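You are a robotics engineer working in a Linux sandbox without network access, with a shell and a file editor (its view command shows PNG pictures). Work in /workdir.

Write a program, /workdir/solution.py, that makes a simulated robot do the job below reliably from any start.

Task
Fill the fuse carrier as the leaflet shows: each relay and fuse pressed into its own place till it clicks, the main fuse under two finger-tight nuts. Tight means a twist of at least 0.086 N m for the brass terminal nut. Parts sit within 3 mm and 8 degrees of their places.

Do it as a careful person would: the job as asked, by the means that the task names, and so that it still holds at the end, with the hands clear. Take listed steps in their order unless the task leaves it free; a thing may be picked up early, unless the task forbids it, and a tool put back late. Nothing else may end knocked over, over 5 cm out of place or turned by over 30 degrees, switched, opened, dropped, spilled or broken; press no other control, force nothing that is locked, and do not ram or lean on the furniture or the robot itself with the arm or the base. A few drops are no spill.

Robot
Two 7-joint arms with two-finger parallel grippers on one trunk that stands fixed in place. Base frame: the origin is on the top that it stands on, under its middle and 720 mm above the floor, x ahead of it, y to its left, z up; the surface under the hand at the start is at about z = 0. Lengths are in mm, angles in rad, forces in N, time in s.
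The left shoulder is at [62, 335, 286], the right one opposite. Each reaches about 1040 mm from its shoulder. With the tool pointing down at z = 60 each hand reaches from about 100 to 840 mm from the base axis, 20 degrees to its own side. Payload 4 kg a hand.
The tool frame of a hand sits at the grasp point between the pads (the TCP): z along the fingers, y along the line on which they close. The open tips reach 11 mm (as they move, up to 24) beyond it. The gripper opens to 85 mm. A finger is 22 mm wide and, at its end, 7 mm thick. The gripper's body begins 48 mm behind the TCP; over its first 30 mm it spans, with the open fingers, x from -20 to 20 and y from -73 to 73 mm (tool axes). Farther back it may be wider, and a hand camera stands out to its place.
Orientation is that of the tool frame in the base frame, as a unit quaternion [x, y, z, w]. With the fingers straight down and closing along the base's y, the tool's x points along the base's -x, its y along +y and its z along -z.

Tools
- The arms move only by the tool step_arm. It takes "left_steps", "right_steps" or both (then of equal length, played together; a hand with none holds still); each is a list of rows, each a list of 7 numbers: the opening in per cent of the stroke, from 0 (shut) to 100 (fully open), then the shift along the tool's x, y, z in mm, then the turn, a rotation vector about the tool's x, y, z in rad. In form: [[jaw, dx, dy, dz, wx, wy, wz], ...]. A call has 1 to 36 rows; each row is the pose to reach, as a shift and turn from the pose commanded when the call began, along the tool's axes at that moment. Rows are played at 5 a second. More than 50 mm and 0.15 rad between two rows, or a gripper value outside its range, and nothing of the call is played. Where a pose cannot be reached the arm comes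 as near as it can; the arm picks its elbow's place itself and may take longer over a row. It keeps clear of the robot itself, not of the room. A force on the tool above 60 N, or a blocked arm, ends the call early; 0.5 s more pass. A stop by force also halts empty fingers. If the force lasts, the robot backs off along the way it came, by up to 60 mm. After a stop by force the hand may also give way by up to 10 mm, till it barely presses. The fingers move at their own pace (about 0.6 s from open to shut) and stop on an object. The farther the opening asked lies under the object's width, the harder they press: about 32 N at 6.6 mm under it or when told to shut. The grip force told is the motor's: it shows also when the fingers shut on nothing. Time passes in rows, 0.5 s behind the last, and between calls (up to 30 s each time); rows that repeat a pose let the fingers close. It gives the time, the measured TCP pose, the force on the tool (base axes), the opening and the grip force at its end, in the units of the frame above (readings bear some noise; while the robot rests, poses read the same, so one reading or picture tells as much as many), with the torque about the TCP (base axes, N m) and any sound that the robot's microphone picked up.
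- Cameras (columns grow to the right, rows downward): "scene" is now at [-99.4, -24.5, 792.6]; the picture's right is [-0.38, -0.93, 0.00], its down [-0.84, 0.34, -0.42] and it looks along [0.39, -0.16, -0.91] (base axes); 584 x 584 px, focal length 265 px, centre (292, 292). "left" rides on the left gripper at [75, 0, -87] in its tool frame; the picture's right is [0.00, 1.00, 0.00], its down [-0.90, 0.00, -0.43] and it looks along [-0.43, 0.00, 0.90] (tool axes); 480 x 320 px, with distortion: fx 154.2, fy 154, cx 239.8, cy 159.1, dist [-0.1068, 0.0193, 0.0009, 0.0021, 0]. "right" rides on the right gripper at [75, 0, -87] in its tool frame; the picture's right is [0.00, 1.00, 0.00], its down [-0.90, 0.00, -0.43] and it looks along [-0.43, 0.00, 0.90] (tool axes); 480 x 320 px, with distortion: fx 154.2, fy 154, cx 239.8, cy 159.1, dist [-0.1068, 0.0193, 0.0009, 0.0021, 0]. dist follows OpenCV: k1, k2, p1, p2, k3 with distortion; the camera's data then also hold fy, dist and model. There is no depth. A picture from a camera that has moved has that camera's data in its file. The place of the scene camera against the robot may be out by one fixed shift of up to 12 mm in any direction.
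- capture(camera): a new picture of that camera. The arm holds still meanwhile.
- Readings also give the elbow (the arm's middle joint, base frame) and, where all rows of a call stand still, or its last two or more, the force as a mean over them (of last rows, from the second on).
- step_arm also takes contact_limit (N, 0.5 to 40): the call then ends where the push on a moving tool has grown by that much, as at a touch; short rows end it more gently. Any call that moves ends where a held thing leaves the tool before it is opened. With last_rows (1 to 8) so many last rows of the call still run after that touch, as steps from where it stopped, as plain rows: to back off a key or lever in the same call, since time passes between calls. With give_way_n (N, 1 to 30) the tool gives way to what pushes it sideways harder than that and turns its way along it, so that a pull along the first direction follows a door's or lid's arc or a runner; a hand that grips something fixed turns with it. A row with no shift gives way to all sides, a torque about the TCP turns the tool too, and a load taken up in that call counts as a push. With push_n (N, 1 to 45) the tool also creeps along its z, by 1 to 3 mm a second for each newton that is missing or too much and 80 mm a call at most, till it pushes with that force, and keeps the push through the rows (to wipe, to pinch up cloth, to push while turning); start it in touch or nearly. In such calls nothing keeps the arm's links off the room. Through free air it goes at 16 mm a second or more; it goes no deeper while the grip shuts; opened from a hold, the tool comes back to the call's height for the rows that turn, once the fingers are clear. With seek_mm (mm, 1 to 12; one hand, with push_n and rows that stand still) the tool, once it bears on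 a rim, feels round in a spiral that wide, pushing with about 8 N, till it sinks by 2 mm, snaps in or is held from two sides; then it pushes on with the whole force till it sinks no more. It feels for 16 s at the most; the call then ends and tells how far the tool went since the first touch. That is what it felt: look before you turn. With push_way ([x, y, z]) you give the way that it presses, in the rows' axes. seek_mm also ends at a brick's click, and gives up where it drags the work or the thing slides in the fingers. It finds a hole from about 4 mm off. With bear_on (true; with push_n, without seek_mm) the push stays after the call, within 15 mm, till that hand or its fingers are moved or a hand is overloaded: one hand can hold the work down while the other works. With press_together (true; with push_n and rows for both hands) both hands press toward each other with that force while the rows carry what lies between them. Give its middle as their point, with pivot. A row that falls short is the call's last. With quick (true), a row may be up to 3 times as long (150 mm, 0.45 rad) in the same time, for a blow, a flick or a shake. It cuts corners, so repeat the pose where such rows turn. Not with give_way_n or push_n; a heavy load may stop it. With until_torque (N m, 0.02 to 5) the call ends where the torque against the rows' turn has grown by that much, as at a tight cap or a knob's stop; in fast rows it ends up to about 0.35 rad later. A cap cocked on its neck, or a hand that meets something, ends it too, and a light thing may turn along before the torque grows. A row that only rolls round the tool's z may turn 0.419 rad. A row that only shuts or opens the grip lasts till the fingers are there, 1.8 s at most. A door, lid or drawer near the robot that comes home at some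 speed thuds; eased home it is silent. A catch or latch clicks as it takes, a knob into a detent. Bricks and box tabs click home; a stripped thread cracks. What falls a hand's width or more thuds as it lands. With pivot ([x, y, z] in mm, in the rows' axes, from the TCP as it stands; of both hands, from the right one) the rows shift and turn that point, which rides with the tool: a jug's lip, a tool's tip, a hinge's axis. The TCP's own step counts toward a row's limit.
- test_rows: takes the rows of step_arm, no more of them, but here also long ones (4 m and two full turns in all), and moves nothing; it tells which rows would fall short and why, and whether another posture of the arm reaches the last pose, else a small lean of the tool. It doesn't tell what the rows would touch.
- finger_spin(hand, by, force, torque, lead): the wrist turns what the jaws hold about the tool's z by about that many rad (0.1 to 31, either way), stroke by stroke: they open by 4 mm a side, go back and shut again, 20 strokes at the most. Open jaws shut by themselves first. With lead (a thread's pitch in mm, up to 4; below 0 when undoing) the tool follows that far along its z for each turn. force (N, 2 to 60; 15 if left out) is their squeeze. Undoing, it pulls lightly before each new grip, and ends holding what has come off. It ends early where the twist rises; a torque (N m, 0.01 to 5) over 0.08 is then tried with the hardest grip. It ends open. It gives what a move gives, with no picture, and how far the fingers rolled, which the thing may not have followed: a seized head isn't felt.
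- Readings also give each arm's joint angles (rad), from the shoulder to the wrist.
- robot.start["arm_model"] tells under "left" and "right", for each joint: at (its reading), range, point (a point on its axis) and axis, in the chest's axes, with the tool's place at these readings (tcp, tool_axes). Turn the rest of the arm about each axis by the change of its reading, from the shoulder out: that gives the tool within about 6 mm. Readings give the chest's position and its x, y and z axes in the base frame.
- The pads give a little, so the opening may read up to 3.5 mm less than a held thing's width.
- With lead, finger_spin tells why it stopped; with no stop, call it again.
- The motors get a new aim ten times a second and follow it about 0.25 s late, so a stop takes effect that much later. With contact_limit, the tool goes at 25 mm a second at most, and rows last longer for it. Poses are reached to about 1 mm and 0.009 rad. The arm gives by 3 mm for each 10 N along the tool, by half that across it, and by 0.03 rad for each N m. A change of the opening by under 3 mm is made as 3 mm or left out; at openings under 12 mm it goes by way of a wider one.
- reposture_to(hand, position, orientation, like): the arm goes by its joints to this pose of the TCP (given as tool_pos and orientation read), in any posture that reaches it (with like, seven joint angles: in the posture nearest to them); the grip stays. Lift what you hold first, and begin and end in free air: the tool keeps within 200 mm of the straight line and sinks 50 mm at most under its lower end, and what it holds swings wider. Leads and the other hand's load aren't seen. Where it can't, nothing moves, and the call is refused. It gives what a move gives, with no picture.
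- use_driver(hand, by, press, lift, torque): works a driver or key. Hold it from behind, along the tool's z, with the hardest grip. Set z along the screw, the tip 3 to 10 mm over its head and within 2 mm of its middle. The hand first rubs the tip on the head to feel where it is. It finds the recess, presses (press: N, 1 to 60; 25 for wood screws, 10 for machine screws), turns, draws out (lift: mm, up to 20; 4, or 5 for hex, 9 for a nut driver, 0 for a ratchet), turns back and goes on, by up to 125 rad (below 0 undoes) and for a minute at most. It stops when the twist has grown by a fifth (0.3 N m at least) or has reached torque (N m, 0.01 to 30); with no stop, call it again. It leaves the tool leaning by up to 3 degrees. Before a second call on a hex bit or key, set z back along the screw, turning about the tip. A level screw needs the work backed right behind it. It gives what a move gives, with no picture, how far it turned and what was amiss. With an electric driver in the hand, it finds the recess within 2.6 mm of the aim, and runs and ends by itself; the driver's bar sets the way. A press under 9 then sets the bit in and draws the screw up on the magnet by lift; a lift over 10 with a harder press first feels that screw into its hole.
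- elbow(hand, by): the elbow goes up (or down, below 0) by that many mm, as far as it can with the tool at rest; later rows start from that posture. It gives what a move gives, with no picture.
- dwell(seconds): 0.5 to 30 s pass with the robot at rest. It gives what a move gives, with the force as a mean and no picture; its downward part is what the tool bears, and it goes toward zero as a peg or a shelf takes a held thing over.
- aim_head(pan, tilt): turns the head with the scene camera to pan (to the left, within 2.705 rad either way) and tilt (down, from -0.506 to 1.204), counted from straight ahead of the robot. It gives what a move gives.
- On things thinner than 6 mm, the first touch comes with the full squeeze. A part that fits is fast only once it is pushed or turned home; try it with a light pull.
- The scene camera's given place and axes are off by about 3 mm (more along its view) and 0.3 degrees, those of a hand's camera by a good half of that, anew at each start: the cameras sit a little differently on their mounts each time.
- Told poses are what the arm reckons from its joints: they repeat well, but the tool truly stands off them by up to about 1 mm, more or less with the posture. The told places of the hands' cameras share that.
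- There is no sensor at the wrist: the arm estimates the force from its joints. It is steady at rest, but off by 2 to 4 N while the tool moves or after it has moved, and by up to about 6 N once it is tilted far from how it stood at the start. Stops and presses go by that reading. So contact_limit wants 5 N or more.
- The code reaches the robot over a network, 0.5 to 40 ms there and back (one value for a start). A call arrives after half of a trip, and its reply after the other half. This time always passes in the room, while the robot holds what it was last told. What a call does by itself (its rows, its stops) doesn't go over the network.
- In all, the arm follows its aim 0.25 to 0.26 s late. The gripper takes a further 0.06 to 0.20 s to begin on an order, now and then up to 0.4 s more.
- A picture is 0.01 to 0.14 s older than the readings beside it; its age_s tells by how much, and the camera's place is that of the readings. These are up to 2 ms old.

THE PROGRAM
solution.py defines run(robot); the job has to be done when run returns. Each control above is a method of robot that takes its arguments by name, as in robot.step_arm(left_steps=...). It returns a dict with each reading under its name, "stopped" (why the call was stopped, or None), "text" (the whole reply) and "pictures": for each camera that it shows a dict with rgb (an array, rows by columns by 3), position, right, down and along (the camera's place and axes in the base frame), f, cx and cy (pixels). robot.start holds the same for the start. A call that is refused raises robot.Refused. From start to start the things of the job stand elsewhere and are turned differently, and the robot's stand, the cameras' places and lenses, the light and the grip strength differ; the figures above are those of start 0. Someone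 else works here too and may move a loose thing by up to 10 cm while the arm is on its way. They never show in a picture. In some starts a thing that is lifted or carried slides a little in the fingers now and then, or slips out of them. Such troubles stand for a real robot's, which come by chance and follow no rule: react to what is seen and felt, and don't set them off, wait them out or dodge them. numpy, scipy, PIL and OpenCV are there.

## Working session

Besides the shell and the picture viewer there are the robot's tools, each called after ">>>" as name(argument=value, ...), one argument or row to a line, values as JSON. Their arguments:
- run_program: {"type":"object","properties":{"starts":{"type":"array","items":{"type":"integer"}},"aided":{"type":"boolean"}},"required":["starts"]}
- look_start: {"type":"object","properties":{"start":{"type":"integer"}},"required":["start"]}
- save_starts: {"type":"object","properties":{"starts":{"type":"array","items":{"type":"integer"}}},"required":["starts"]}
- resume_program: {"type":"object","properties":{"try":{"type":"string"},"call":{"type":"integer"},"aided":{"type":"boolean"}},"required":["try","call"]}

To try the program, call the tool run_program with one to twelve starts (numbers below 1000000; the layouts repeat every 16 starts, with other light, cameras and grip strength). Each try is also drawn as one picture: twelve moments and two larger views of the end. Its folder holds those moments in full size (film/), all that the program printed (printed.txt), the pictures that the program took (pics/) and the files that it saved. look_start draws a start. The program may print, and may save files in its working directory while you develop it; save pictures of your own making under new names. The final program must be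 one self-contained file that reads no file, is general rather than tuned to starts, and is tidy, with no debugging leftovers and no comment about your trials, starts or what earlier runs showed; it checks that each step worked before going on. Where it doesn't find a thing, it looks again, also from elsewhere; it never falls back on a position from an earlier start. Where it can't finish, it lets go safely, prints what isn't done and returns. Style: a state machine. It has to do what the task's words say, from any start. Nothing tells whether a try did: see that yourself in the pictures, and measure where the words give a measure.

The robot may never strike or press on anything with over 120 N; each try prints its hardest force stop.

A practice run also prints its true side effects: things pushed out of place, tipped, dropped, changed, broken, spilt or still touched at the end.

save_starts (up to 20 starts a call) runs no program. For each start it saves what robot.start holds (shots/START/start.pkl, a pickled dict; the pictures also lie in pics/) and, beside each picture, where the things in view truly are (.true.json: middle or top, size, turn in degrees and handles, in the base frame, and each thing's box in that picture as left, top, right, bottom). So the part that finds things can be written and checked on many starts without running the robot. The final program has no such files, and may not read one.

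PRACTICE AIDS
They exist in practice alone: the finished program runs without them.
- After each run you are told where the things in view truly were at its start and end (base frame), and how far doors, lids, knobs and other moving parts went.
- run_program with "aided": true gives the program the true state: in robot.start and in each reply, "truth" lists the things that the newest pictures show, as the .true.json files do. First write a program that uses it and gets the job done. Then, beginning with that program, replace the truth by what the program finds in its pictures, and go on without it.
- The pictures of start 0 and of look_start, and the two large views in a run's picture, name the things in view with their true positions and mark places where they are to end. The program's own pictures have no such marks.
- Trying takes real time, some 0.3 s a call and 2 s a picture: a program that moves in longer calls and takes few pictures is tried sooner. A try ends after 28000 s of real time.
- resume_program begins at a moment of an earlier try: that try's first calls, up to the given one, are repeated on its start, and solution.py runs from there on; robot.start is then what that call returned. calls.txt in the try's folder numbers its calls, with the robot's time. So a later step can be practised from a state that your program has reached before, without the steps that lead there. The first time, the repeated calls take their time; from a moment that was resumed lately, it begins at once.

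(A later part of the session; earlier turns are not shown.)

```bash
cd /workdir && cat src/50_plan.py
```

```text
# ---------------------------------------------------------------- choosing grasps and places

STAND_OFF = 70.0
HOVER = 85.0
OVER_RIM = 22.0
THREAD_LENGTH = 8.9         # from where a nut sits when it is set on, to home
STROKE = 1.0
STRAIGHT_DOWN = [(Z * STAND_OFF,)]
HAND_OVER_COST = 3.0
PARK_COST = 16.0


class Grasp:
    """A pose of the tool in a part's frame. A rough one only serves to get the part out into the open."""

    def __init__(self, tool, width, cost=0.0, rough=False, margin=1.0):
        self.tool, self.width, self.cost, self.rough = tool, width, cost, rough
        self.margin = margin        # the room that the hand wants with it
        self.lean = math.acos(np.clip(-tool[2, 2], -1, 1))
        self.may_seat = self.lean < 0.5 and not rough


@functools.lru_cache(maxsize=None)
def grasps_of(kind):
    """The grasps with the pads flat on two sides of a part's body, the firmest first."""
    middle, half = (kind.low + kind.high) / 2, (kind.high - kind.low) / 2
    grasps = []
    for along, across in itertools.permutations(range(3), 2):
        if np.ptp(kind.corners[:, across]) > 2 * half[across] + 1:
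            continue
        aside, width = 3 - along - across, 2 * half[across]
        face = np.stack(np.meshgrid(*[np.arange(0.5 - h, h) if i != across else [0] for i, h in enumerate(half)]), -1)
        face = middle + face.reshape(-1, 3)
        deepest = min(2 * half[along] - (3.5 if kind is NUT else 1.7), 21)
        depths = [deepest] + [depth for depth in (14, 10.5, 8, 6, 4.3) if depth < deepest - 1.2]
        for sign, flip, depth, lean, slide in itertools.product(
                (1, -1), (1, -1), depths, (0, 0.1, -0.1, 0.26, -0.26, 0.46, -0.46, 0.68, -0.68),
                (0, 4, -4, 8, -8, 12, -12, 15, -15)):
            approach, closing = sign * np.eye(3)[along], flip * np.eye(3)[across]
            rotation = np.array([np.cross(closing, approach), closing, approach]).T @ spins(lean, 1)
            tip = middle + approach * (depth - half[along] - PAD_HALF * abs(math.sin(lean))) + slide * np.eye(3)[aside]
            local = (face - tip) @ rotation
            area = np.count_nonzero((np.abs(local[:, 0]) < PAD_HALF) & (local[:, 2] < 0))
            if area >= 50 and (kind is not NUT or abs((middle - tip) @ rotation[:, 0]) < PAD_HALF - 2.5):
                cost = 1.2 * math.log(460 / area) + 2.5 * abs(lean) + 0.03 * abs(slide)
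                grasps.append(Grasp(pose(tip - tip_reach(width) * rotation[:, 2], rotation), width, cost))
    return sorted(grasps, key=lambda grasp: grasp.cost)


def rough_grasps(thing):
    """Grasps from above at any turn, across whatever corners of the part lie between the pads."""
    corners = [solid.corners() for solid in thing.solids()]
    shares = np.linspace(0, 1, 8)[:, None, None, None]
    points = np.vstack([(c[:, None] + shares * (c - c[:, None])).reshape(-1, 3) for c in corners])
    grasps = []
    for yaw, lean, slide, lift in itertools.product(np.arange(24) * math.pi / 12, (0, 0.3, -0.3), (0, 6, -6, 12, -12),
                                                    (1.7, 4.5, 7.7)):
        frame = pose((*thing.middle[:2], points[:, 2].min() + lift), turn(Z * yaw) @ DOWN) @ pose(X * slide)
        frame = moved(frame @ pose(rotation=spins(lean, 1)), Z * PAD_HALF * abs(math.sin(lean)))
        local = apply(inverse(frame), points)
        local = local[(np.abs(local[:, 0]) < PAD_HALF) & (local[:, 2] < -1.5)]
        if len(local) < 20:
            continue
        low, high = local[:, 1].min(), local[:, 1].max()
        skew = abs(local[local[:, 1] < low + 1, 0].mean() - local[local[:, 1] > high - 1, 0].mean()) / (high - low + 1)
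        if 7 < high - low < 72 and skew < 0.5 and (thing.kind is not NUT or abs(slide) < PAD_HALF - 2.5):
            tool = frame @ pose((0, (low + high) / 2, -tip_reach(high - low)))
            cost = 3 + 3 * skew + 2.5 * abs(lean) + 0.06 * abs(slide) + 0.2 * lift
            grasps.append(Grasp(inverse(thing.frame) @ tool, high - low, cost, rough=True))
    return sorted(grasps, key=lambda grasp: grasp.cost)


@functools.lru_cache(maxsize=50000)
def hands_fit(a, b):
    """Whether two hands leave each other room on one part, while either is open."""
    return all(hand_clearance(inverse(one.tool) @ two.tool, two.width + 10, hand_bulk(round(one.width)))
               > 1.2 + a.margin for one, two in ((a, b), (b, a)))


def overhead_posture(arm, room):
    """A posture with the hand over the carrier's sockets, in which it can roll all the way round."""
    bulk, options = Bulk(room.solids()), []
    for x, y, z in itertools.product((0, 50), (20, -40, 80), (110, 150)):
        station = arm.station([pose(apply(room.carrier, (x, y, z)), DOWN)], bulk)
        if station:
            postures = station.postures[:, 0] * [1, 1, 1, 1, 1, 1, 0]
            costs = arm.discomfort(postures) + travel_cost(postures[:, :6], arm.joints[:6])
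            options.append((costs.min() + (x + abs(y - 20) + z) / 60, postures[costs.argmin()]))
    if not options:
        raise Trouble(f"the {arm.hand} hand doesn't reach over the carrier")
    return min(options, key=lambda option: option[0])[1]


def swing_of(tool, stud, height):
    """The five poses of a stroke about a stud, from the pose in the middle of a stroke on a nut that is home."""
    return [moved(twisted(pose(stud), Z * angle) @ moved(tool, -stud), Z * height)
            for angle in np.linspace(STROKE / 2, -STROKE / 2, 5)]


class Move:
    """A planned use of one arm: its grasp, the part's frame, the station, how wide it opens there, and the cost."""

    def __init__(self, grasp, frame, station, opening, cost):
        self.grasp, self.frame, self.station, self.opening, self.cost = grasp, frame, station, opening, cost
        self.arm, self.tool = station.arm, frame @ grasp.tool


class Planner:
    """Plans how one step's part gets from where it is to its place."""

    def __init__(self, rig, step):
        self.rig, self.room, self.step, self.kind = rig, rig.room, step, LEAFLET[step][0]
        self.fixed = Bulk(self.room.bounds() + self.room.fixtures())
        self.round_place = Bulk(self.fixed.solids + self.room.fitted_solids()).near(self.room.place(step)[:3, 3], 260)
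        self.seatings = {}
        self.shunned = []

    def shun(self, arm, tool):
        """Notes an arm's pose that didn't work out."""
        self.shunned.append((arm, tool))
        self.seatings.clear()

    def dislike(self, arm, tool):
        return sum(1.5 for other, bad in self.shunned
                   if other is arm and apart(bad, tool)[0] < 25 and apart(bad, tool)[1] < 0.3)

    def entry(self, arm, grasp, frame, ways, bulk, plays):
        """The move that brings a grasp down to a frame, or None.

        It takes the first of some ways in that the arm can go, each a list of offsets, and the widest play that fits.
        """
        tool = frame @ grasp.tool
        for play in plays:
            room = hand_clearance(tool, grasp.width + play, bulk)
            if room > grasp.margin:
                break
        else:
            return None
        for way in ways:
            poses = [moved(tool, offset) for offset in way] + [tool]
            station = arm.station(poses, self.fixed)
            if station and all(hand_clearance(passed, grasp.width + play, bulk) > grasp.margin
                               for passed in (poses[0], moved(tool, Z * 12), moved(tool, Z * 30))):
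                break
        else:
            return None
        cost = 0.1 * (plays[0] - play) + 0.3 * max(1.7 - room, 0) + self.dislike(arm, tool)
        return Move(grasp, frame, station, grasp.width + play, cost)

    def ways_in(self, arm):
        """The ways down to the place: from straight above, or from a little aside."""
        inward = unit((arm.chain.shoulder - self.room.place(self.step)[:3, 3]) * (1, 1, 0))
        return [(Z * HOVER + shift, Z * OVER_RIM) for shift in (0, 35 * inward, 25 * X)]

    def seating(self, arm, grasp):
        """The best move that puts the part home with a grasp, or None. A nut only goes onto its stud."""
        if not grasp.may_seat:
            return None
        if (arm, grasp) not in self.seatings:
            place, moves = moved(self.room.place(self.step), Z * THREAD_LENGTH * (self.kind is NUT)), []
            for k in range(self.kind.symmetry):
                frame = rolled_by(place, 2 * math.pi * k / self.kind.symmetry)
                move = self.entry(arm, grasp, frame, self.ways_in(arm), self.round_place, (9, 6, 3.5))
                if move:
                    move.cost += 0.8 * k * (self.kind is not NUT) + 4 * grasp.lean + min(move.station.costs.min(), 4)
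                    moves.append(move)
            self.seatings[arm, grasp] = min(moves, key=lambda move: move.cost, default=None)
        return self.seatings[arm, grasp]

    def wrenching(self):
        """The best move that turns a nut, or None. The pads grip it with their edges, clear of the main fuse's body."""
        place, moves = self.room.place(self.step), []
        outward = X * np.sign(LEAFLET[self.step][2])
        for arm, yaw, lean in itertools.product(self.rig.arms, (0, math.pi), (0, 0.1, -0.1, 0.2, -0.2)):
            rotation = turn(Y * lean) @ turn(Z * yaw) @ DOWN
            grasp = Grasp(backed(pose(turn(Y * lean) @ outward * 6.5 - 0.5 * Z, rotation), tip_reach(NUT_WIDTH)), NUT_WIDTH)
            swing = swing_of(place @ grasp.tool, place[:3, 3], 0)
            for way in self.ways_in(arm):
                poses = [moved(swing[2], offset) for offset in way] + [swing[0], swing[2], swing[4]]
                station = arm.station(poses, self.fixed)
                if station and min(hand_clearance(tool, NUT_WIDTH + 8, self.round_place) for tool in poses) > 0:
                    cost = station.cost() + 8 * abs(lean) + self.dislike(arm, swing[2])
                    moves.append(Move(grasp, place, station, NUT_WIDTH + 8, cost))
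                    break
        return min(moves, key=lambda move: move.cost, default=None)

    def takers(self, arm):
        """The arm's ways to put the part home, the best first."""
        if arm not in self.seatings:
            grasps = [grasp for grasp in grasps_of(self.kind) if grasp.lean < 0.3]
            moves = filter(None, (self.seating(arm, grasp) for grasp in grasps[:500]))
            self.seatings[arm] = sorted(itertools.islice(moves, 80), key=lambda move: move.grasp.cost + move.cost)
        return self.seatings[arm]

    def take_overs(self, giver, grasp):
        """The other arm's seating moves whose grasps fit beside the giver's, the best first."""
        return (move for move in self.takers(giver.other) if not grasp.rough and hands_fit(grasp, move.grasp))

    def onward(self, arm, grasp):
        """The cost of the rest of the step once an arm holds the part."""
        seating = self.seating(arm, grasp)
        if seating:
            return seating.cost
        taker = next(self.take_overs(arm, grasp), None)
        return HAND_OVER_COST + taker.grasp.cost + taker.cost if taker else PARK_COST

    def least_onward(self, arm, grasp):
        if grasp.may_seat and self.takers(arm):
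            return self.takers(arm)[0].cost - 0.5
        takers = self.takers(arm.other)
        return min(HAND_OVER_COST + takers[0].grasp.cost + takers[0].cost, PARK_COST) if takers else PARK_COST

    def best_pick(self, grasps, frame, bulk):
        best, floors = None, {}
        for grasp, arm in itertools.product(grasps, self.rig.arms):
            if best and grasp.cost + floors.get(arm, 0) + self.least_onward(arm, grasp) > best.cost:
                continue
            move = self.entry(arm, grasp, frame, STRAIGHT_DOWN, bulk, (14, 9, 5))
            if move:
                move.cost += 0.5 * move.station.cost()
                floors[arm] = min(floors.get(arm, np.inf) + 0.01, move.cost)
                move.cost += grasp.cost
                if not best or move.cost + self.least_onward(arm, grasp) < best.cost:
                    move.cost += self.onward(arm, grasp)
                    best = move if not best or move.cost < best.cost else best
        return best

    def pick(self, thing):
        """The best move that takes up a loose part, its cost being that of the whole step; or None."""
        bulk = Bulk(self.room.solids(but=thing)).near(thing.middle, 260)
        square = [grasp for grasp in grasps_of(self.kind) if thing.frame[2, :3] @ grasp.tool[:3, 2] < -0.7]
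        return self.best_pick(square, thing.frame, bulk) or self.best_pick(rough_grasps(thing), thing.frame, bulk)

    def ways_out(self, thing):
        """The shifts by which a part can slide into the open, those that end with the most room first."""
        around, points = Bulk(self.room.solids(but=thing)[1:]), apply(thing.frame, [(0, 0, 0), *thing.kind.corners])
        least, ways = np.minimum(around.distance(points) - 1.5, 2), []
        for heading, length in itertools.product(np.arange(16) * math.pi / 8, (30, 55)):
            shift = length * turn(Z * heading)[:, 0]
            if (around.distance(points + np.linspace(0, 1, 9)[:, None, None] * shift) >= least).all():
                room = around.distance(thing.middle + shift + [0 * Z, 80 * Z])
                ways.append((np.minimum(room, (50, 110)) @ (1, 0.5) - 0.1 * length, shift))
        return [shift for _, shift in sorted(ways, key=lambda way: -way[0])]

    def dragging(self, thing):
        """The move that sets the shut finger tips on a part and slides it into the open, or None."""
        bulk, tools = Bulk(self.room.solids(but=thing)).near(thing.middle, 320), []
        for lean, heading, yaw in itertools.product((0, 0.25, 0.45, 0.65), *[np.arange(8) * math.pi / 4] * 2):
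            if lean or not heading:
                rotation = turn(lean * turn(Z * heading)[:, 0]) @ turn(Z * yaw) @ DOWN
                tips = hand_skin(0)[0] @ rotation.T
                edge, face = tips[tips[:, 2] < tips[:, 2].min() + 0.1].mean(axis=0), tip_reach(0) * rotation[:, 2]
                tools += [(8 * lean, pose(thing.top - edge, rotation)), (8 * lean + 4, pose(thing.top - face, rotation))]
        tools = sorted((one for one in tools if hand_clearance(backed(one[1], -1), 0, bulk) > 1.5), key=lambda one: one[0])
        for shift in self.ways_out(thing)[:8]:
            moves = []
            for (cost, tool), arm in itertools.product(tools[:60], self.rig.arms):
                poses = [backed(tool, STAND_OFF), tool, moved(tool, shift), backed(moved(tool, shift), STAND_OFF)]
                passed = poses + [between(a, b, 0.5) for a, b in zip(poses, poses[1:])]
                station = all(hand_clearance(one, 0, bulk) > 1.5 for one in passed) and arm.station(poses, self.fixed)
                if station:
                    cost += 0.5 * station.cost() + self.dislike(arm, tool)
                    moves.append(Move(Grasp(inverse(thing.frame) @ tool, 0), thing.frame, station, 0, cost))
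            if moves:
                return min(moves, key=lambda move: move.cost)
        return None

    def backdrop(self, tool, point):
        """How much bare top lies behind a point as a hand's camera sees it, from 0 to 1."""
        eye = apply(tool, CAMERA_MOUNT[:3, 3])
        if eye[2] < point[2] + 30:
            return 0.0
        behind = eye + (point - eye) * eye[2] / (eye[2] - point[2])
        room = Bulk(self.room.fixtures()).distance(behind[None])[0]
        return float(ramp(room, 20, 90) * self.room.on_bench(behind, 90))

    def meeting(self, giver, held, seating):
        """Stations for a hand-over, one for the giver and one for the taker; or None."""
        taker, random = giver.other, giver.random
        turns = Rotation.random(4000, random_state=random).as_matrix()
        give, take = turns @ held.tool[:3, 2], turns @ seating.grasp.tool[:3, 2]
        turns = turns[(give[:, 2] < 0.15) & (take[:, 2] < 0.15) & (giver.side * (take - give)[:, 1] > 0.5)]
        furniture, options = Bulk(self.room.fixtures()), []
        for rotation in turns[:220]:
            frame = pose(random.uniform((170, -280, 85), (450, 280, 230)), rotation)
            a, b = frame @ held.tool, frame @ seating.grasp.tool
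            giving = giver.station([a, backed(a, STAND_OFF)])
            taking = giving and taker.station([backed(b, STAND_OFF), b])
            if taking:
                taking.costs = taking.costs + seating.station.costs_from(taking.postures[:, 1]).min(axis=1)
                below = furniture.distance(frame[None, :3, 3] * (1, 1, 0))[0]
                sight = sum(self.backdrop(backed(tool, STAND_OFF), frame[:3, 3]) for tool in (a, b))
                cost = frame[2, 3] / 90 + 1.5 * ramp(below, 70, 10) - (1.5 if giver.load.colour in PLAIN else 0.6) * sight
                options.append((cost + giving.cost() + taking.cost(), giving, taking))
        bulk = Bulk(self.room.solids())
        for _, *stations in sorted(options, key=lambda option: option[0])[:60]:
            giving, taking = (station.only(np.min([station.arm.clearance(joints, bulk) for joints in
                                                   station.postures.transpose(1, 0, 2)], axis=0) > 16)
                              for station in stations)
            if giving and taking:
                giving = giving.only([giving.costs_from(giver.joints).argmin()])
                there = Bulk(giver.solids(giving.postures[0, 0]))
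                gone = Bulk(giver.solids(giving.postures[0, 1]))
                taking = taking.only(np.min([taker.clearance(taking.postures[:, k], bulk, LINKS)
                                             for k, bulk in ((0, there), (1, there), (1, gone))], axis=0) > 25)
                if taking and taker.clearance(taking.postures[:, 0], there).max() > 0:
                    return giving, taking
        return None

    def parking(self, arm, grasp):
        """The move that lays the held part on a free spot from which the step can go on, or None."""
        thing = arm.load
        if grasp.rough:
            upright = thing.frame[:3, :3]
        else:
            up = max(np.vstack([np.eye(3), -np.eye(3)]), key=lambda axis: -axis @ grasp.tool[:3, 2])
            upright = turn_onto(up, Z)
        bulk = Bulk(self.room.solids())
        spots = level_grid(pose(), np.arange(140, 500, 30.0), np.arange(-330, 331, 30.0)).reshape(-1, 3)
        room = Bulk(self.room.solids()[1:]).distance(spots + 12 * Z)
        rank = np.abs(spots[:, 1]) / 100 + np.abs(spots[:, 0] - 280) / 150 + np.maximum(75 - room, 0) / 10
        options = []
        for spot, yaw in itertools.product(spots[np.argsort(rank)[:8]], np.arange(8) * math.pi / 4):
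            frame = pose(spot, turn(Z * yaw) @ upright)
            tips = apply(frame @ grasp.tool, hand_skin(round(grasp.width))[0])
            frame = moved(frame, Z * max(0.3 - apply(frame, thing.kind.corners)[:, 2].min(), 1.5 - tips[:, 2].min()))
            move = self.entry(arm, grasp, frame, STRAIGHT_DOWN, bulk.near(spot, 260), (12,))
            if move:
                options.append((move.cost + 0.5 * move.station.cost() + 0.1 * len(options) ** 0.5, move))
        moves = [move for _, move in sorted(options, key=lambda option: option[0])]
        for move in moves[:6] if not grasp.rough else ():
            thing.frame = move.frame
            again = self.pick(thing)
            if again and again.cost < PARK_COST:
                return move
        return moves[0] if moves else None

    def lookout(self, target, distance, whim=0.0, aslant=False):
        """A station from which a hand's camera looks down on a target, or None; with whim not always the best."""
        bulk, options, random = Bulk(self.room.solids() + self.room.berth()), [], self.rig.arms[0].random
        for arm, yaw, (slant, heading) in itertools.product(
                self.rig.arms, np.arange(8) * math.pi / 4 + random.uniform(0, 0.8),
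                ((0.3, 0), (0.0, 0), (0.4, 1.4), (0.4, -1.4), (0.55, 0))):
            ray = turn(Z * (yaw + heading)) @ (math.sin(slant), 0, -math.cos(slant))
            rotation = turn(Z * yaw) @ DOWN
            rotation = turn(0.6 * turn_of(turn_onto(rotation @ (-0.3, 0, 0.954), ray))) @ rotation
            tool = pose(target - distance * ray - rotation @ CAMERA_MOUNT[:3, 3], rotation)
            station = min(tool[0, 3], apply(tool, -Z * arm.chain.hand)[0]) > 50 and arm.station([tool])
            if station:
                cost = station.cost() + 6 * self.room.hidden(target, tool) + self.dislike(arm, tool)
                cost += 12 * (0.55 - slant) if aslant else slant
                options.append((cost + random.uniform(0, whim), station))
        for _, station in sorted(options, key=lambda option: option[0]):
            station = station.only(station.arm.clearance(station.postures[:, 0], bulk) > 10)
            if station:
                return station
        return self.lookout(target, distance + 45, whim, aslant) if distance < 330 else None
```

```bash
cd /workdir && cat src/60_job.py
```

```text
# ---------------------------------------------------------------- the job

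MOST_TROUBLES = 12          # in one step
MOST_STATES = 130
PRESS_FORCE = 32.0
THREAD_PITCH = 1.25
MOST_STROKES = 75


class Job:
    """The state machine. Each state is a method that returns the next state, or None at the end."""

    def __init__(self, robot):
        self.rig = Rig(robot)
        self.room, self.arms = self.rig.room, self.rig.arms
        self.search = self.planner = None
        self.to_do = list(range(len(LEAFLET)))
        self.step = None
        self.thing = None           # the part that the step works on
        self.grasp = None           # how it is held
        self.move = None            # the planned move that puts it home
        self.meeting = None
        self.goal = None            # the tool's pose at that move's end, as seen from near
        self.thread_left = None     # how far a nut that is on its stud still has to go down
        self.attempt = None         # the arm and the pose that are being tried
        self.misses = 0             # what has gone amiss since the part was taken up
        self.troubles = self.states = 0
        self.looks = 0              # places searched in this step
        self.blanks = 0             # close looks in this step that showed no part
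        self.rounds = 0

    def run(self):
        state = self.survey
        while state:
            self.states += 1
            try:
                state = state()
                if self.states > MOST_STATES and state not in (None, self.give_up, self.next_step, self.finish):
                    state = self.give_up
            except Trouble as trouble:
                print(f"{self.title(self.step)}: {trouble}")
                self.troubles, self.misses = self.troubles + 1, self.misses + 1
                state = self.recover

    @staticmethod
    def title(step):
        if step is None:
            return "looking round"
        kind, colour, x, y = LEAFLET[step]
        return f"{colour} {kind.name} for ({x:.0f}, {y:.0f})"

    @property
    def holder(self):
        return next((arm for arm in self.arms if arm.load), None)

    def go(self, move):
        """Brings an arm to the start of a move; empty fingers take their opening first."""
        self.attempt = (move.arm, move.tool)
        if not move.arm.load:
            move.arm.move(opening=move.opening)
        move.arm.travel(move.station)

    # ------------------------------------------------ getting to know the room

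    def survey(self):
        """Finds the bench, the carrier, the leaflet and the rack with the head's camera."""
        room, rig = self.room, self.rig
        if self.troubles:
            rig.call("aim_head", pan=0.35 * (self.troubles % 3 - 1), tilt=1.1)
            for arm in self.arms:
                arm.make_way([block(250, 0, 250, 100 + 40 * self.troubles, 0, 900)], 30)
        view = rig.view((rig.robot.capture(camera="scene") if self.troubles else rig.robot.start)["pictures"]["scene"])
        room.bench = find_bench(view)
        room.carrier = None if room.bench is None else find_carrier(view, room.bench)
        room.leaflet = None if room.carrier is None else find_leaflet(view, room)
        if room.leaflet is None:
            raise Trouble("the carrier and its leaflet don't show")
        room.rack = find_rack([view], room.carrier)
        return self.calibrate

    def calibrate(self):
        """Each hand looks at the carrier from three sides; that fixes the carrier and the cameras' mounts."""
        room, pictures, fits = self.room, [], []
        for arm in self.arms:
            arm.mount_error = np.eye(4)
            posture, views = overhead_posture(arm, room), []
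            for roll in np.array([2.1, 0, -2.1]) * math.copysign(1, arm.joints[6]):
                arm.travel(Station(arm, None, np.append(posture[:6], roll)[None, None], np.zeros(1)))
                arm.move(opening=FULL_GAP, hold=2)
                pictures.append((arm, arm.picture(), dict(self.rig.readings)))
                views.append(self.rig.view(pictures[-1][1], arm))
            sightings = [openings_in(view, room.carrier, 30) for view in views]
            if sorted(len(points) for points, _ in sightings)[1] < 8:
                raise Trouble(f"the {arm.hand} camera doesn't make out the carrier's sockets")
            carrier, arm.mount_error = fit_carrier(views, sightings, room.carrier, (20, 20, 0.7, 0.002, 0.002, 0.1),
                                                   (2, 2, 3, 0.005, 0.005, 0.005))
            fits.append(carrier)
        carrier = between(*fits, 0.5)
        carrier = pose((*carrier[:2, 3], CARRIER_HEIGHT), turn(Z * turn_of(carrier[:3, :3])[2]))
        shift = carrier[:3, 3] - room.carrier[:3, 3]
        room.bench, room.carrier, room.leaflet = room.bench + shift[:2], carrier, moved(room.leaflet, shift)
        rack = find_rack([self.rig.view_as_at(*picture) for picture in pictures], carrier)
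        room.rack = rack if rack is not None or room.rack is None else moved(room.rack, shift)
        self.search = Search(room)
        for picture in pictures:
            self.search.note(self.rig.view_as_at(*picture))
        return self.next_step

    # ------------------------------------------------ finding and taking up a part

    def next_step(self):
        self.troubles = self.states = self.looks = self.blanks = 0
        self.attempt = self.thread_left = None
        if not self.to_do:
            self.step = None
            return self.check_all
        self.step = self.to_do.pop(0)
        self.planner = Planner(self.rig, self.step)
        return self.find

    def find(self):
        """Chooses a loose part of the step's sort, or else looks at one more stretch of the bench."""
        sort = LEAFLET[self.step][:2]
        things = ([thing for thing in self.room.loose if thing.sort == sort]
                  or [thing for thing in self.room.loose if sort in thing.others and thing.examined <= self.looks // 12])
        if things:
            self.thing = max(things, key=lambda thing: thing.merit - 0.2 * thing.failures)
            return self.inspect
        self.looks += 1
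        station = self.planner.lookout(*self.search.target(), whim=min(self.looks / 10, 3))
        if station:
            self.go_and_look(station)
            self.search.note(station.arm.look())
        return self.find

    def go_and_look(self, station):
        self.attempt = (station.arm, station.poses[-1])
        station.arm.travel(station)
        station.arm.move(opening=FULL_GAP, hold=2)
        self.attempt = None

    def inspect(self):
        """Looks at the chosen part from close by, from two sides; after a failure or in doubt, from new ones."""
        thing, room = self.thing, self.room
        whim, aslant = min(1.5 * (thing.failures + self.blanks), 4), thing.examined and room.in_doubt(thing)
        move = self.planner.pick(thing) if thing.kind is self.planner.kind and not (whim or aslant) else None
        in_sight = (move and room.hidden(thing.middle, move.station.poses[0]) < 0.3
                    and hand_clearance(move.station.poses[0], FULL_GAP, self.planner.fixed) > 3)
        station = move.station if in_sight else self.planner.lookout(thing.middle, 185, whim + aslant, aslant)
        thing.failures += 1
        if not station:
            room.loose.remove(thing)
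            raise Trouble("no hand gets near enough to look")
        self.go_and_look(station)
        views = station.arm.look_twice(thing.middle)
        self.thing = found = examine(views, thing, room)
        room.loose.remove(thing)
        if found:
            found.examined, found.failures, found.shade = thing.examined + 1, thing.failures - 1, thing.shade
            if found.colour in PLAIN:
                judge_shade(views, found, room.wanted())
            room.loose.append(found)
        else:
            self.blanks += 1
            self.search.miss(thing.middle, 0.7 ** self.blanks)
        self.search.note(views[0])
        if found not in room.loose or found.kind is not self.planner.kind:
            return self.find
        return self.inspect if room.in_doubt(found) else self.pick if found.sort == LEAFLET[self.step][:2] else self.find

    def pick(self):
        """Takes the part up from above."""
        thing = self.thing
        move = self.planner.pick(thing) if thing.failures % 4 < 3 else None
        thing.failures += 1
        if not move:
            return self.drag
        arm = move.arm
        self.go(move)
        arm.close_on(move.tool, move.grasp)
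        self.room.loose.remove(thing)
        self.grasp, self.misses = move.grasp, 0
        arm.take(thing, thing.frame)
        if not arm.lift_off():
            arm.load = None
            self.room.loose.append(thing)
            raise Trouble("it sticks")
        self.attempt = None
        arm.withdraw()
        return self.carry

    def drag(self):
        """Slides a part that can't be gripped where it lies into the open, under the shut finger tips."""
        move = self.planner.dragging(self.thing)
        if not move:
            raise Trouble("there is no room to take it")
        arm, (above, start, end, away) = move.arm, move.station.poses
        self.go(move)
        arm.retreat = [above]
        if not arm.move(backed(start, -8), pace=5, contact_limit=6) or apart(arm.tool, start)[0] > 8:
            raise Trouble("the finger tips don't meet the part")
        shift = end[:3, 3] - start[:3, 3]
        arm.retreat = [away]
        arm.push(6, moved(arm.aim, shift), hold=2, pace=2.5)
        arm.withdraw()
        self.attempt, self.thing.frame = None, moved(self.thing.frame, shift)
        return self.inspect

    # ------------------------------------------------ bringing it to its place

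    def carry(self):
        """Decides whether the hand can put the part home, hands it over, or lays it down to take it anew."""
        arm = self.holder
        grasp = self.grasp = Grasp(inverse(arm.grip), arm.gap, rough=self.grasp.rough, margin=0.05)
        if self.misses >= 2:
            return self.park
        self.move = self.planner.seating(arm, grasp)
        if self.move:
            return self.line_up
        for self.move in itertools.islice(self.planner.take_overs(arm, grasp), 0, 12, 4):
            self.meeting = self.planner.meeting(arm, grasp, self.move)
            if self.meeting:
                return self.hand_over
        return self.park

    def measure_grip(self, views):
        """Brings the held part's place in the fingers up to date."""
        arm = self.holder
        arm.take(self.thing, held_frame(views, self.thing, arm.tool, arm.gap))

    def hand_over(self):
        """The other hand takes the part by its top."""
        giver, (giving, taking), thing = self.holder, self.meeting, self.thing
        taker = giver.other
        giver.travel(giving)
        taker.move(opening=self.move.grasp.width + 14)
        taker.travel(taking, alone=True)
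        self.measure_grip([giver.look(), taker.look()])
        held = Grasp(inverse(giver.grip), giver.gap, margin=0.05)
        for move in self.planner.take_overs(giver, held):
            tool = thing.frame @ move.grasp.tool
            distance, angle = apart(tool, taking.poses[-1])
            if distance < 20 and angle < 0.4 and taker.can_go_to(tool):
                break
        else:
            self.misses += 0.5
            return self.carry
        taker.close_on(tool, move.grasp)
        taker.retreat, giver.load, self.grasp = [], None, move.grasp
        giver.retreat = [backed(giver.aim, STAND_OFF)]
        giver.move(opening=held.width + 11, hold=2)
        taker.take(thing, thing.frame)
        giver.withdraw()
        self.measure_grip([taker.look(), giver.look()])
        return self.carry

    def park(self):
        """Lays the part on a free spot."""
        move = self.planner.parking(self.holder, self.grasp)
        if not move:
            raise Trouble("there is no spot to lay it down")
        self.lay_down(move)
        return self.inspect

    def lay_down(self, move):
        arm = move.arm
        self.go(move)
        arm.retreat = [arm.aim]
        arm.move(moved(move.tool, -Z), pace=6, contact_limit=6)
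        self.thing.failures = 0
        self.room.loose.append(self.thing)
        arm.let_go(move.opening)

    def shift_seen(self, view, point):
        """How far the carrier shows aside from where it is thought to be at a point; that varies with the posture."""
        carrier = self.room.carrier
        view.free &= 1 - view.cover(self.room.fitted_solids() + self.thing.solids(), 1)
        seen = fit_carrier([view], [openings_in(view, carrier, 0)], carrier, (1.2, 1.2, 0.3, 0, 0, 0.006), np.zeros(6))[0]
        return (apply(seen @ inverse(carrier), point) - point) * (1, 1, 0)

    def line_up(self):
        """Over the place, measures the part in the fingers and the carrier, and comes down to just over the rim."""
        arm, move = self.holder, self.move
        self.go(move)
        arm.move(hold=2)
        view = arm.look()
        self.measure_grip([view])
        self.goal = moved(move.frame, self.shift_seen(view, move.frame[:3, 3])) @ inverse(arm.grip)
        distance, angle = apart(self.goal, move.tool)
        if distance > 6 or angle > 0.1:
            self.misses += 0.5
            return self.carry
        arm.retreat = [moved(self.goal, Z * OVER_RIM), arm.aim]
        arm.trim(moved(self.goal, Z * (self.thing.kind.entry + 5)))
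        return {MAIN: self.lay_on_studs, NUT: self.set_on_stud}.get(self.thing.kind, self.press_home)

    # ------------------------------------------------ fitting it

    def height(self):
        """How far the held part still is over its seat."""
        return self.move.arm.tool[2, 3] - self.goal[2, 3]

    def lower(self):
        """Goes straight down till the part touches."""
        arm = self.move.arm
        arm.move(moved(arm.aim, -Z * (self.height() + 3)), pace=2, contact_limit=6)

    def settle(self, height):
        """Lowers the part over studs to under a height, feeling for the way where it catches."""
        self.lower()
        for _ in range(2):
            if self.height() > height:
                self.move.arm.push(10, seek_mm=4)
                self.lower()
        if self.height() > height:
            raise Trouble(f"it stays {self.height():.0f} mm over its seat")

    def press_home(self):
        """Pushes a relay or fuse into its socket till it clicks."""
        arm, clicks = self.move.arm, self.rig.clicks
        self.lower()
        for feel in (False, True, False):
            if self.rig.clicks == clicks and feel:
                arm.push(PRESS_FORCE, seek_mm=4)
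            elif self.rig.clicks == clicks and self.height() < self.thing.kind.entry - 2.5:
                arm.push(PRESS_FORCE)
        if self.rig.clicks == clicks:
            raise Trouble(f"no click, {self.height():.0f} mm over the seat")
        arm.let_go(self.move.opening)
        return self.done

    def lay_on_studs(self):
        """Lowers the main fuse over both studs."""
        self.settle(4.5)
        self.move.arm.let_go(self.move.opening)
        return self.done

    def set_on_stud(self):
        """Lowers a nut till it sits on its stud's thread."""
        self.settle(2.7)
        if self.height() < -4:
            raise Trouble("the nut goes down beside its stud")
        self.thread_left = THREAD_LENGTH
        self.move.arm.let_go(self.move.opening)
        return self.tighten

    def tighten(self):
        """Turns the nut down, a sixth of a turn with each stroke, till it is tight.

        A nut that still turns lies flat between the pads. A tight one stays, and its corners wedge them apart:
        that takes some 0.25 N m, well over what is asked, and shows in the gap.
        """
        move = self.planner.wrenching()
        if not move:
            raise Trouble("there is no room to turn the nut")
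        arm, firm = move.arm, 0
        self.go(move)
        arm.move(hold=2)
        shift = self.shift_seen(arm.look(), move.frame[:3, 3])
        tool, stud = moved(move.tool, shift), move.frame[:3, 3] + shift
        arm.retreat = [moved(tool, Z * OVER_RIM), arm.aim]
        arm.reach(arm.retreat[0])
        arm.reach(swing_of(tool, stud, self.thread_left)[-1], pace=5, contact_limit=10)
        for _ in range(MOST_STROKES):
            gaps = arm.wrench(swing_of(tool, stud, self.thread_left))
            firm = firm + 1 if min(gaps) > 11 and WEDGED_GAP < max(gaps) < 16 else 0
            if firm >= 3 and self.thread_left < 2.5:
                arm.let_go(move.opening)
                return self.done
            if max(gaps) < 11 and self.thread_left == 0:
                self.thread_left = None
                self.search.miss(stud)
                raise Trouble("the nut isn't on its stud")
            sunk = -1.5 if max(gaps) > 16 else 1.5 if min(gaps) < 11 else THREAD_PITCH / 6
            self.thread_left = float(np.clip(self.thread_left - sunk, 0, 15))
        self.troubles += 4
        raise Trouble("the nut doesn't get tight")

    def done(self):
        self.room.fitted[self.step] = Thing(*LEAFLET[self.step][:2], self.room.place(self.step))
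        return self.next_step

    # ------------------------------------------------ when things go wrong, and the end

    def recover(self):
        """Gets the hands into free air and takes the step up again where it stands."""
        if self.troubles > MOST_TROUBLES + 4:
            return self.report
        if self.attempt:
            self.planner.shun(*self.attempt)
            self.attempt = None
        for arm in self.arms:
            if arm.load and arm.gap < 5:
                arm.load = None
                self.search.miss(arm.tool[:3, 3])
            if arm.retreat and not arm.load and arm.opening < 5:
                arm.move(opening=arm.gap + 8)
            arm.withdraw()
        if self.troubles > MOST_TROUBLES:
            return self.give_up
        if self.step is None:
            return self.check_all if self.search else self.survey
        return self.carry if self.holder else self.find if self.thread_left is None else self.tighten

    def give_up(self):
        """Lays down what is held and leaves the step undone."""
        move = self.holder and self.planner.parking(self.holder, self.grasp)
        if move:
            self.lay_down(move)
        return self.finish if self.step is None or self.holder else self.next_step

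    def check_all(self):
        """Looks the carrier over. Steps that were left undone, or whose sockets show empty, get another round."""
        station = self.planner.lookout(apply(self.room.carrier, Y * 25), 200)
        if station:
            self.go_and_look(station)
            empty = openings_in(station.arm.look(), self.room.carrier, 0)[0][:, :2]
            for step, (kind, _, *place) in enumerate(LEAFLET):
                if kind in (RELAY, BLADE) and np.count_nonzero(np.abs(empty - place).max(axis=1) < 9) > 1:
                    self.room.fitted.pop(step, None)
        self.rounds += 1
        self.to_do = [step for step in range(len(LEAFLET)) if step not in self.room.fitted and self.rounds < 2]
        return self.next_step if self.to_do else self.finish

    def finish(self):
        """Takes the hands clear of the work."""
        for arm in self.arms:
            arm.make_way(self.room.furniture(), 150)
        return self.report

    def report(self):
        missing = [self.title(step) for step in range(len(LEAFLET)) if step not in self.room.fitted]
        print("Not done: " + "; ".join(missing) if missing else "The carrier is filled.")


def run(robot):
    Job(robot).run()
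```

```bash
cd /workdir && cat src/25_room.py src/15_shapes.py
```

```text
# ---------------------------------------------------------------- what stands and lies about

class Thing:
    """A part that has been seen."""

    def __init__(self, kind, colour, frame, merit=0.0):
        self.kind, self.colour, self.frame = kind, colour, frame
        self.merit = merit          # how well the pictures bear it out, from 0 to 1
        self.weight = 0.0           # the same in pixels
        self.others = ()            # the other sorts that it might be
        self.blur = 0.0             # millimetres to a pixel in the best picture of it
        self.shade = 0.0            # of a relay: the votes for grey, less those for black
        self.examined = 0           # how often it was seen from close by and from two sides
        self.failures = 0           # tries to take it that came to nothing

    @property
    def middle(self):
        return self.frame[:3, 3]

    @property
    def top(self):
        """The point of its upper side that lies over the middle of its body."""
        middle, half = (self.kind.low + self.kind.high) / 2, (self.kind.high - self.kind.low) / 2
        return apply(self.frame, middle) + Z / (np.abs(self.frame[2, :3]) / half).max()

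    @property
    def sort(self):
        return self.kind, self.colour

    @property
    def name(self):
        return f"{self.colour} {self.kind.name}"

    def solids(self):
        return placed(self.kind.solids, self.frame)


class Room:
    """The bench and all that is known to be on it."""

    def __init__(self, shoulders):
        self.columns = [disc(x, y, radius, low, z + high) for x, y, z in shoulders
                        for radius, low, high in ((50, 0, 0), (62, z - 55, 60))]
        self.bench = None           # lowest and highest x and y
        self.carrier = self.leaflet = self.rack = None
        self.loose = []
        self.fitted = {}

    def furniture(self):
        known = ((CARRIER + STUDS, self.carrier), (LEAFLET_STAND, self.leaflet), ([RACK], self.rack))
        return [solid for shape, frame in known if frame is not None for solid in placed(shape, frame)]

    def fixtures(self):
        return POST + self.columns + self.furniture()

    def berth(self):
        """The room to leave round the leaflet, which a touch would push away."""
        shape = [Solid(solid.frame, solid.half + 25) for solid in LEAFLET_STAND]
        return [] if self.leaflet is None else placed(shape, self.leaflet)

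    def bounds(self):
        """The top, and walls round the bench's far edge and its sides."""
        if self.leaflet is None:
            return [block(0, 0, 3000, 3000, -500, 0), block(1000, 0, 500, 3000, 0, 280)]
        (_, right), (far, left) = self.bench + [[12], [-12]]
        return [block(0, 0, 3000, 3000, -500, 0), block(far + 500, 0, 500, 3000, 0, 2000),
                block(0, right - 500, 3000, 500, 0, 2000), block(0, left + 500, 3000, 500, 0, 2000)]

    def fitted_solids(self):
        return [solid for thing in self.fitted.values() for solid in thing.solids()]

    def solids(self, but=None):
        loose = [solid for thing in self.loose if thing is not but for solid in thing.solids()]
        return self.bounds() + self.fixtures() + self.fitted_solids() + loose

    def wanted(self):
        """The sorts of the parts that aren't home yet."""
        return list(dict.fromkeys(line[:2] for step, line in enumerate(LEAFLET) if step not in self.fitted))

    def in_doubt(self, thing):
        """Whether a part is a relay that might still be either black or grey."""
        return (thing.colour in PLAIN and all((RELAY, colour) in self.wanted() for colour in PLAIN)
                and abs(thing.shade) < 0.9 and thing.examined < 4)

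    def place(self, step):
        """The frame of a step's part when it is home."""
        kind, _, x, y = LEAFLET[step]
        return self.carrier @ pose((x, y, kind.seat))

    def hidden(self, target, tool):
        """How far the fixtures stand between a hand's camera and a part at a point, from 0 to 1."""
        eye = apply(tool, CAMERA_MOUNT[:3, 3])
        line = np.linspace(target + 30 * unit(eye - target), eye, 30)
        return float(ramp(Bulk(self.fixtures()).distance(line).min(), 14, 4))

    def on_bench(self, points, margin):
        flat = np.asarray(points)[..., :2]
        return ((flat > self.bench[0] + margin) & (flat < self.bench[1] - margin)).all(axis=-1)

    def tops(self):
        """The raised level faces that a part may lie on: their frames and half sizes."""
        faces = ((self.carrier, HOUSING.half[:2]), (self.rack, RACK.half[:2]))
        return [(frame, half) for frame, half in faces if frame is not None]


# ---------------------------------------------------------------- shapes

class Solid:
    """A box, or with a radius a cylinder about its frame's z."""

    def __init__(self, frame, half, radius=0.0, material=None):
        self.frame, self.half, self.radius, self.material = frame, np.array(half, float), radius, material

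    def placed(self, frame):
        return Solid(frame @ self.frame, self.half, self.radius, self.material)

    def corners(self, margin=0.0):
        if self.radius:
            angles = np.arange(12) * math.pi / 6
            ring = (self.radius + margin) * np.c_[np.cos(angles), np.sin(angles)]
        else:
            ring = (self.half[:2] + margin) * [(-1, -1), (1, -1), (1, 1), (-1, 1)]
        height = self.half[2] + margin
        return apply(self.frame, np.c_[np.vstack([ring, ring]), np.repeat([-height, height], len(ring))])


def block(x, y, half_x, half_y, low, high, material=None):
    return Solid(pose((x, y, (low + high) / 2)), (half_x, half_y, (high - low) / 2), 0, material)


def disc(x, y, radius, low, high, material=None):
    return Solid(pose((x, y, (low + high) / 2)), (0, 0, (high - low) / 2), radius, material)


def rod(start, end, radius):
    span = np.subtract(end, start)
    return Solid(pose(start + span / 2, turn_onto(Z, span)), (0, 0, np.linalg.norm(span) / 2), radius)


def placed(solids, frame):
    return [solid.placed(frame) for solid in solids]


class Bulk:
    """Many solids, for distance queries."""

    def __init__(self, solids):
        self.solids = solids
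        frames = np.array([solid.frame for solid in solids]).reshape(-1, 4, 4)
        self.axes = frames[:, :3, :3].transpose(1, 2, 0).astype(np.float32)
        self.origins = np.einsum("bi,bij->jb", frames[:, :3, 3], frames[:, :3, :3]).astype(np.float32)
        self.halves = np.array([solid.half for solid in solids], np.float32).reshape(-1, 3).T
        self.radii = np.array([solid.radius for solid in solids], np.float32)

    def distances(self, points, which=slice(None)):
        """A table of the distances from points to solids."""
        points, axes = np.reshape(points, (-1, 3)).astype(np.float32), self.axes[:, :, which]
        local = (points @ axes.reshape(3, -1)).reshape(len(points), 3, axes.shape[2])
        out = np.maximum(np.abs(local - self.origins[:, which]) - self.halves[:, which], 0) ** 2
        return np.sqrt(np.maximum(np.sqrt(out[:, 0] + out[:, 1]) - self.radii[which], 0) ** 2 + out[:, 2])

    def distance(self, points):
        """Each point's distance from the nearest solid; zero inside one."""
        return self.distances(points).min(axis=1, initial=1e4).reshape(np.shape(points)[:-1])

    def near(self, point, reach):
        return Bulk([solid for solid, far in zip(self.solids, self.distances(point)[0]) if far < reach])


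class Kind:
    """A sort of part. Its frame sits in the middle of its outer box, turned as in the carrier."""

    def __init__(self, name, solids, marks, rests, seat, entry, symmetry):
        self.name, self.solids = name, solids
        self.marks = marks          # flat patches on it: holes and print
        self.rests = rests          # the directions that may point up when it lies; the likeliest comes first
        self.seat = seat            # height of its middle over the carrier's top when it is home
        self.entry = entry          # how far it sinks from the rim of its place
        self.symmetry = symmetry    # how many turns about z fit the place
        self.corners = np.vstack([solid.corners() for solid in solids])
        core = np.vstack([solid.corners() for solid in solids if solid.material != "metal"])
        self.low, self.high = core.min(axis=0), core.max(axis=0)


MAIN = Kind("main fuse",
            [block(0, 0, 12.7, 9.5, -6.5, 6.5, "body")]
            + [block(x, 0, 10.8, 8, -3.3, -1.8, "metal") for x in (-23.5, 23.5)],
            [disc(x, 0, 4.6, -3.3, -1.8, "hole") for x in (-25.4, 25.4)], (Z, Y), 8.6, 16.2, 2)
NUT = Kind("nut", [disc(0, 0, 7.1, -3.5, 5.5, "body"), disc(0, 0, 8.5, -5.5, -3.5, "body")],
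           [disc(0, 0, 3.8, z - 0.01, z + 0.01, "hole") for z in (-5.5, 5.5)], (Z, X), 12.6, 5.5, 4)
RELAY = Kind("relay",
             [block(0, 0, 14, 14, -7.5, 18.5, "body"), block(8, 0, 0.4, 3.15, -18.5, -7.5, "metal")]
             + [block(x, y, 3.15, 0.4, -18.5, -7.5, "metal") for x, y in ((0, 8.4), (0, -8.4), (-8.4, 0))],
             [block(-8.8, 0, 2.5, 11.3, 18.49, 18.51, "print")], (-Y, X, Z, -Z), 7.5, 11.0, 1)
CARTRIDGE = Kind("cartridge fuse", [block(0, 0, 6, 7, -13.5, 11.3, "body"), block(0, 0, 6, 7, 11.3, 13.5, "cap")],
                 [], (X, Y, Z, -Z), -1.0, 14.5, 2)
BLADE = Kind("blade fuse",
             [block(0, 0, 14.6, 4.5, -4.5, 17.1, "body")]
             + [block(x, 0, 4, 0.4, -17.1, -4.5, "metal") for x in (-8, 8)], [], (-Y, X, Z, -Z), 4.5, 12.6, 2)

# The leaflet's steps in their order: kind, colour and place (x ahead, y to the left) on the carrier.
LEAFLET = (
    [(MAIN, "red", 0, -107.5), (NUT, "brass", -25.4, -107.5), (NUT, "brass", 25.4, -107.5)]
    + [(RELAY, colour, 40, 76 - 45 * i) for i, colour in enumerate(("black", "grey", "black", "blue"))]
    + [(CARTRIDGE, colour, 45 - 45 * i, 119) for i, colour in enumerate(("pink", "green", "yellow"))]
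    + [(BLADE, colour, -35, 81 - 23 * i)
       for i, colour in enumerate(("green", "yellow", "red", "orange", "yellow", "blue", "green"))])

# The carrier's frame lies in the middle of its top. Openings are x, y and their half sizes.
CARRIER_HEIGHT = 42.0
OPENINGS = np.array(
    [(x, y, 7, 8) for kind, _, x, y in LEAFLET if kind is CARTRIDGE]
    + [(x + dx, y + dy, hx, hy) for kind, _, x, y in LEAFLET if kind is RELAY
       for dx, dy, hx, hy in ((0, 8.4, 4.4, 1.7), (0, -8.4, 4.4, 1.7), (8, 0, 1.7, 4.4), (-8.4, 0, 4.4, 1.7))]
    + [(x + dx, y, 5.3, 1.7) for kind, _, x, y in LEAFLET if kind is BLADE for dx in (-8, 8)])
HOUSING = block(0, 0, 68.5, 135, -36, 0)
STUDS = [disc(x, y, radius, 0, high) for kind, _, x, y in LEAFLET if kind is NUT
         for radius, high in ((9, 5), (4, 21.5))]
CABLE = np.array([(64, 50, -12), (88, 44, -14), (108, 22, -20), (118, 0, -24), (120, -42, -24)], float)
CARRIER = ([HOUSING, block(0, 0, 71.5, 157, -42, -36)]
           + [disc(x, y, 6, -36, -31) for x in (-58, 58) for y in (-147, 147)]
           + [rod(a - 3 * unit(b - a), b + 3 * unit(b - a), 9) for a, b in zip(CABLE, CABLE[1:])])

# The rack's frame lies in the middle of its top, the leaflet's in the middle of its foot.
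RACK = block(0, 0, 56.5, 83, -18, 0)
RACK_HEIGHT = 18.0
SHEET_SLOPE = pose(rotation=turn(-0.94 * Y))
SHEET = block(160, 0, 172, 224, -6, 6).placed(SHEET_SLOPE)
LEAFLET_STAND = [SHEET, block(120, 0, 75, 224, 0, 60), block(160, 0, 35, 224, 60, 170)]

# The robot's own post and mast, in the base frame.
POST = [disc(0, 0, 49, 0, 40), block(-16, 0, 95, 24, 40, 106), rod((-30, 0, 100), (-140, 0, 740), 40),
        block(-150, 0, 70, 100, 740, 850)]

CAMERA_MOUNT = pose((75, 0, -87.2), Rotation.from_matrix(
    np.array([Y, (-0.9026, 0, -0.4305), (-0.4305, 0, 0.9026)]).T).as_matrix())
FULL_GAP = 85.0
PAD_HALF = 11.0


def tip_reach(gap):
    """How far the finger tips stand beyond the TCP at an opening."""
    return math.sqrt(57.5 ** 2 - (gap / 2 - 5.7) ** 2) - 33


@functools.lru_cache(maxsize=None)
def hand_solids(gap):
    """The gripper and its camera in the tool frame; the fingers come first."""
    tip, half = tip_reach(gap), gap / 2
    finger = [(11, half, half + 7.5, tip - 5, tip), (11, half, half + 12.5, tip - 31, tip - 5),
              (14, half, half + 22, tip - 38, tip - 31), (20, half, half + 35, tip - 48, tip - 38),
              (20, min(half, 10), min(half + 50, 66 + 0.11 * gap), -48, tip - 48)]
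    return ([block(0, side * (inner + outer) / 2, x, (outer - inner) / 2, low, high)
             for x, inner, outer, low, high in finger for side in (-1, 1)]
            + [block(0, 0, 20, 66 + 0.1 * gap, -85, -48), block(0, 0, 22, 45, -100, -85), block(0, 0, 41, 45, -145, -100),
               block(-41, 0, 14, 19, -119, -81), block(55, 0, 15, 8, -125, -100), block(86, 0, 18, 14, -114, -80)])


@functools.lru_cache(maxsize=None)
def hand_bulk(gap):
    return Bulk(hand_solids(gap))


@functools.lru_cache(maxsize=None)
def hand_skin(gap):
    """Points on the hand's skin, closest on the fingers, with the extra room that each of them wants.

    They are sorted into cells, for which the middles and reaches are given as well.
    """
    points = []
    for solid in hand_solids(gap):
        step = 3.7 if solid.frame[2, 3] > tip_reach(gap) - 31 else 11
        axes = [np.linspace(-half, half, math.ceil(2 * half / step) + 1) for half in solid.half]
        grid = np.stack(np.meshgrid(*axes), axis=-1).reshape(-1, 3)
        points.append(apply(solid.frame, grid[(np.abs(grid) == solid.half).any(axis=1)]))
    points = np.vstack(points)
    extra = np.clip(0.15 * (tip_reach(gap) - points[:, 2] - 35), 0, 12)
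    size = np.where(extra > 0, 50, 13)[:, None]
    middles, cell = np.unique((np.floor(points / size) + 0.5) * size, axis=0, return_inverse=True)
    cell = cell.ravel()
    reaches = ndimage.maximum(np.linalg.norm(points - middles[cell], axis=1) + extra, cell, range(len(middles)))
    return points, extra, cell, middles, reaches


def hand_clearance(tool, gap, bulk, enough=3.5):
    """How much room the hand has in a pose, up to what is enough."""
    points, extra, cell, middles, reaches = hand_skin(round(gap))
    close = bulk.distances(apply(tool, middles)) < reaches[:, None] + enough
    rows = close.any(axis=1)[cell]
    if not rows.any():
        return enough
    return min(enough, (bulk.distances(apply(tool, points[rows]), close.any(axis=0)).min(axis=1) - extra[rows]).min())
```

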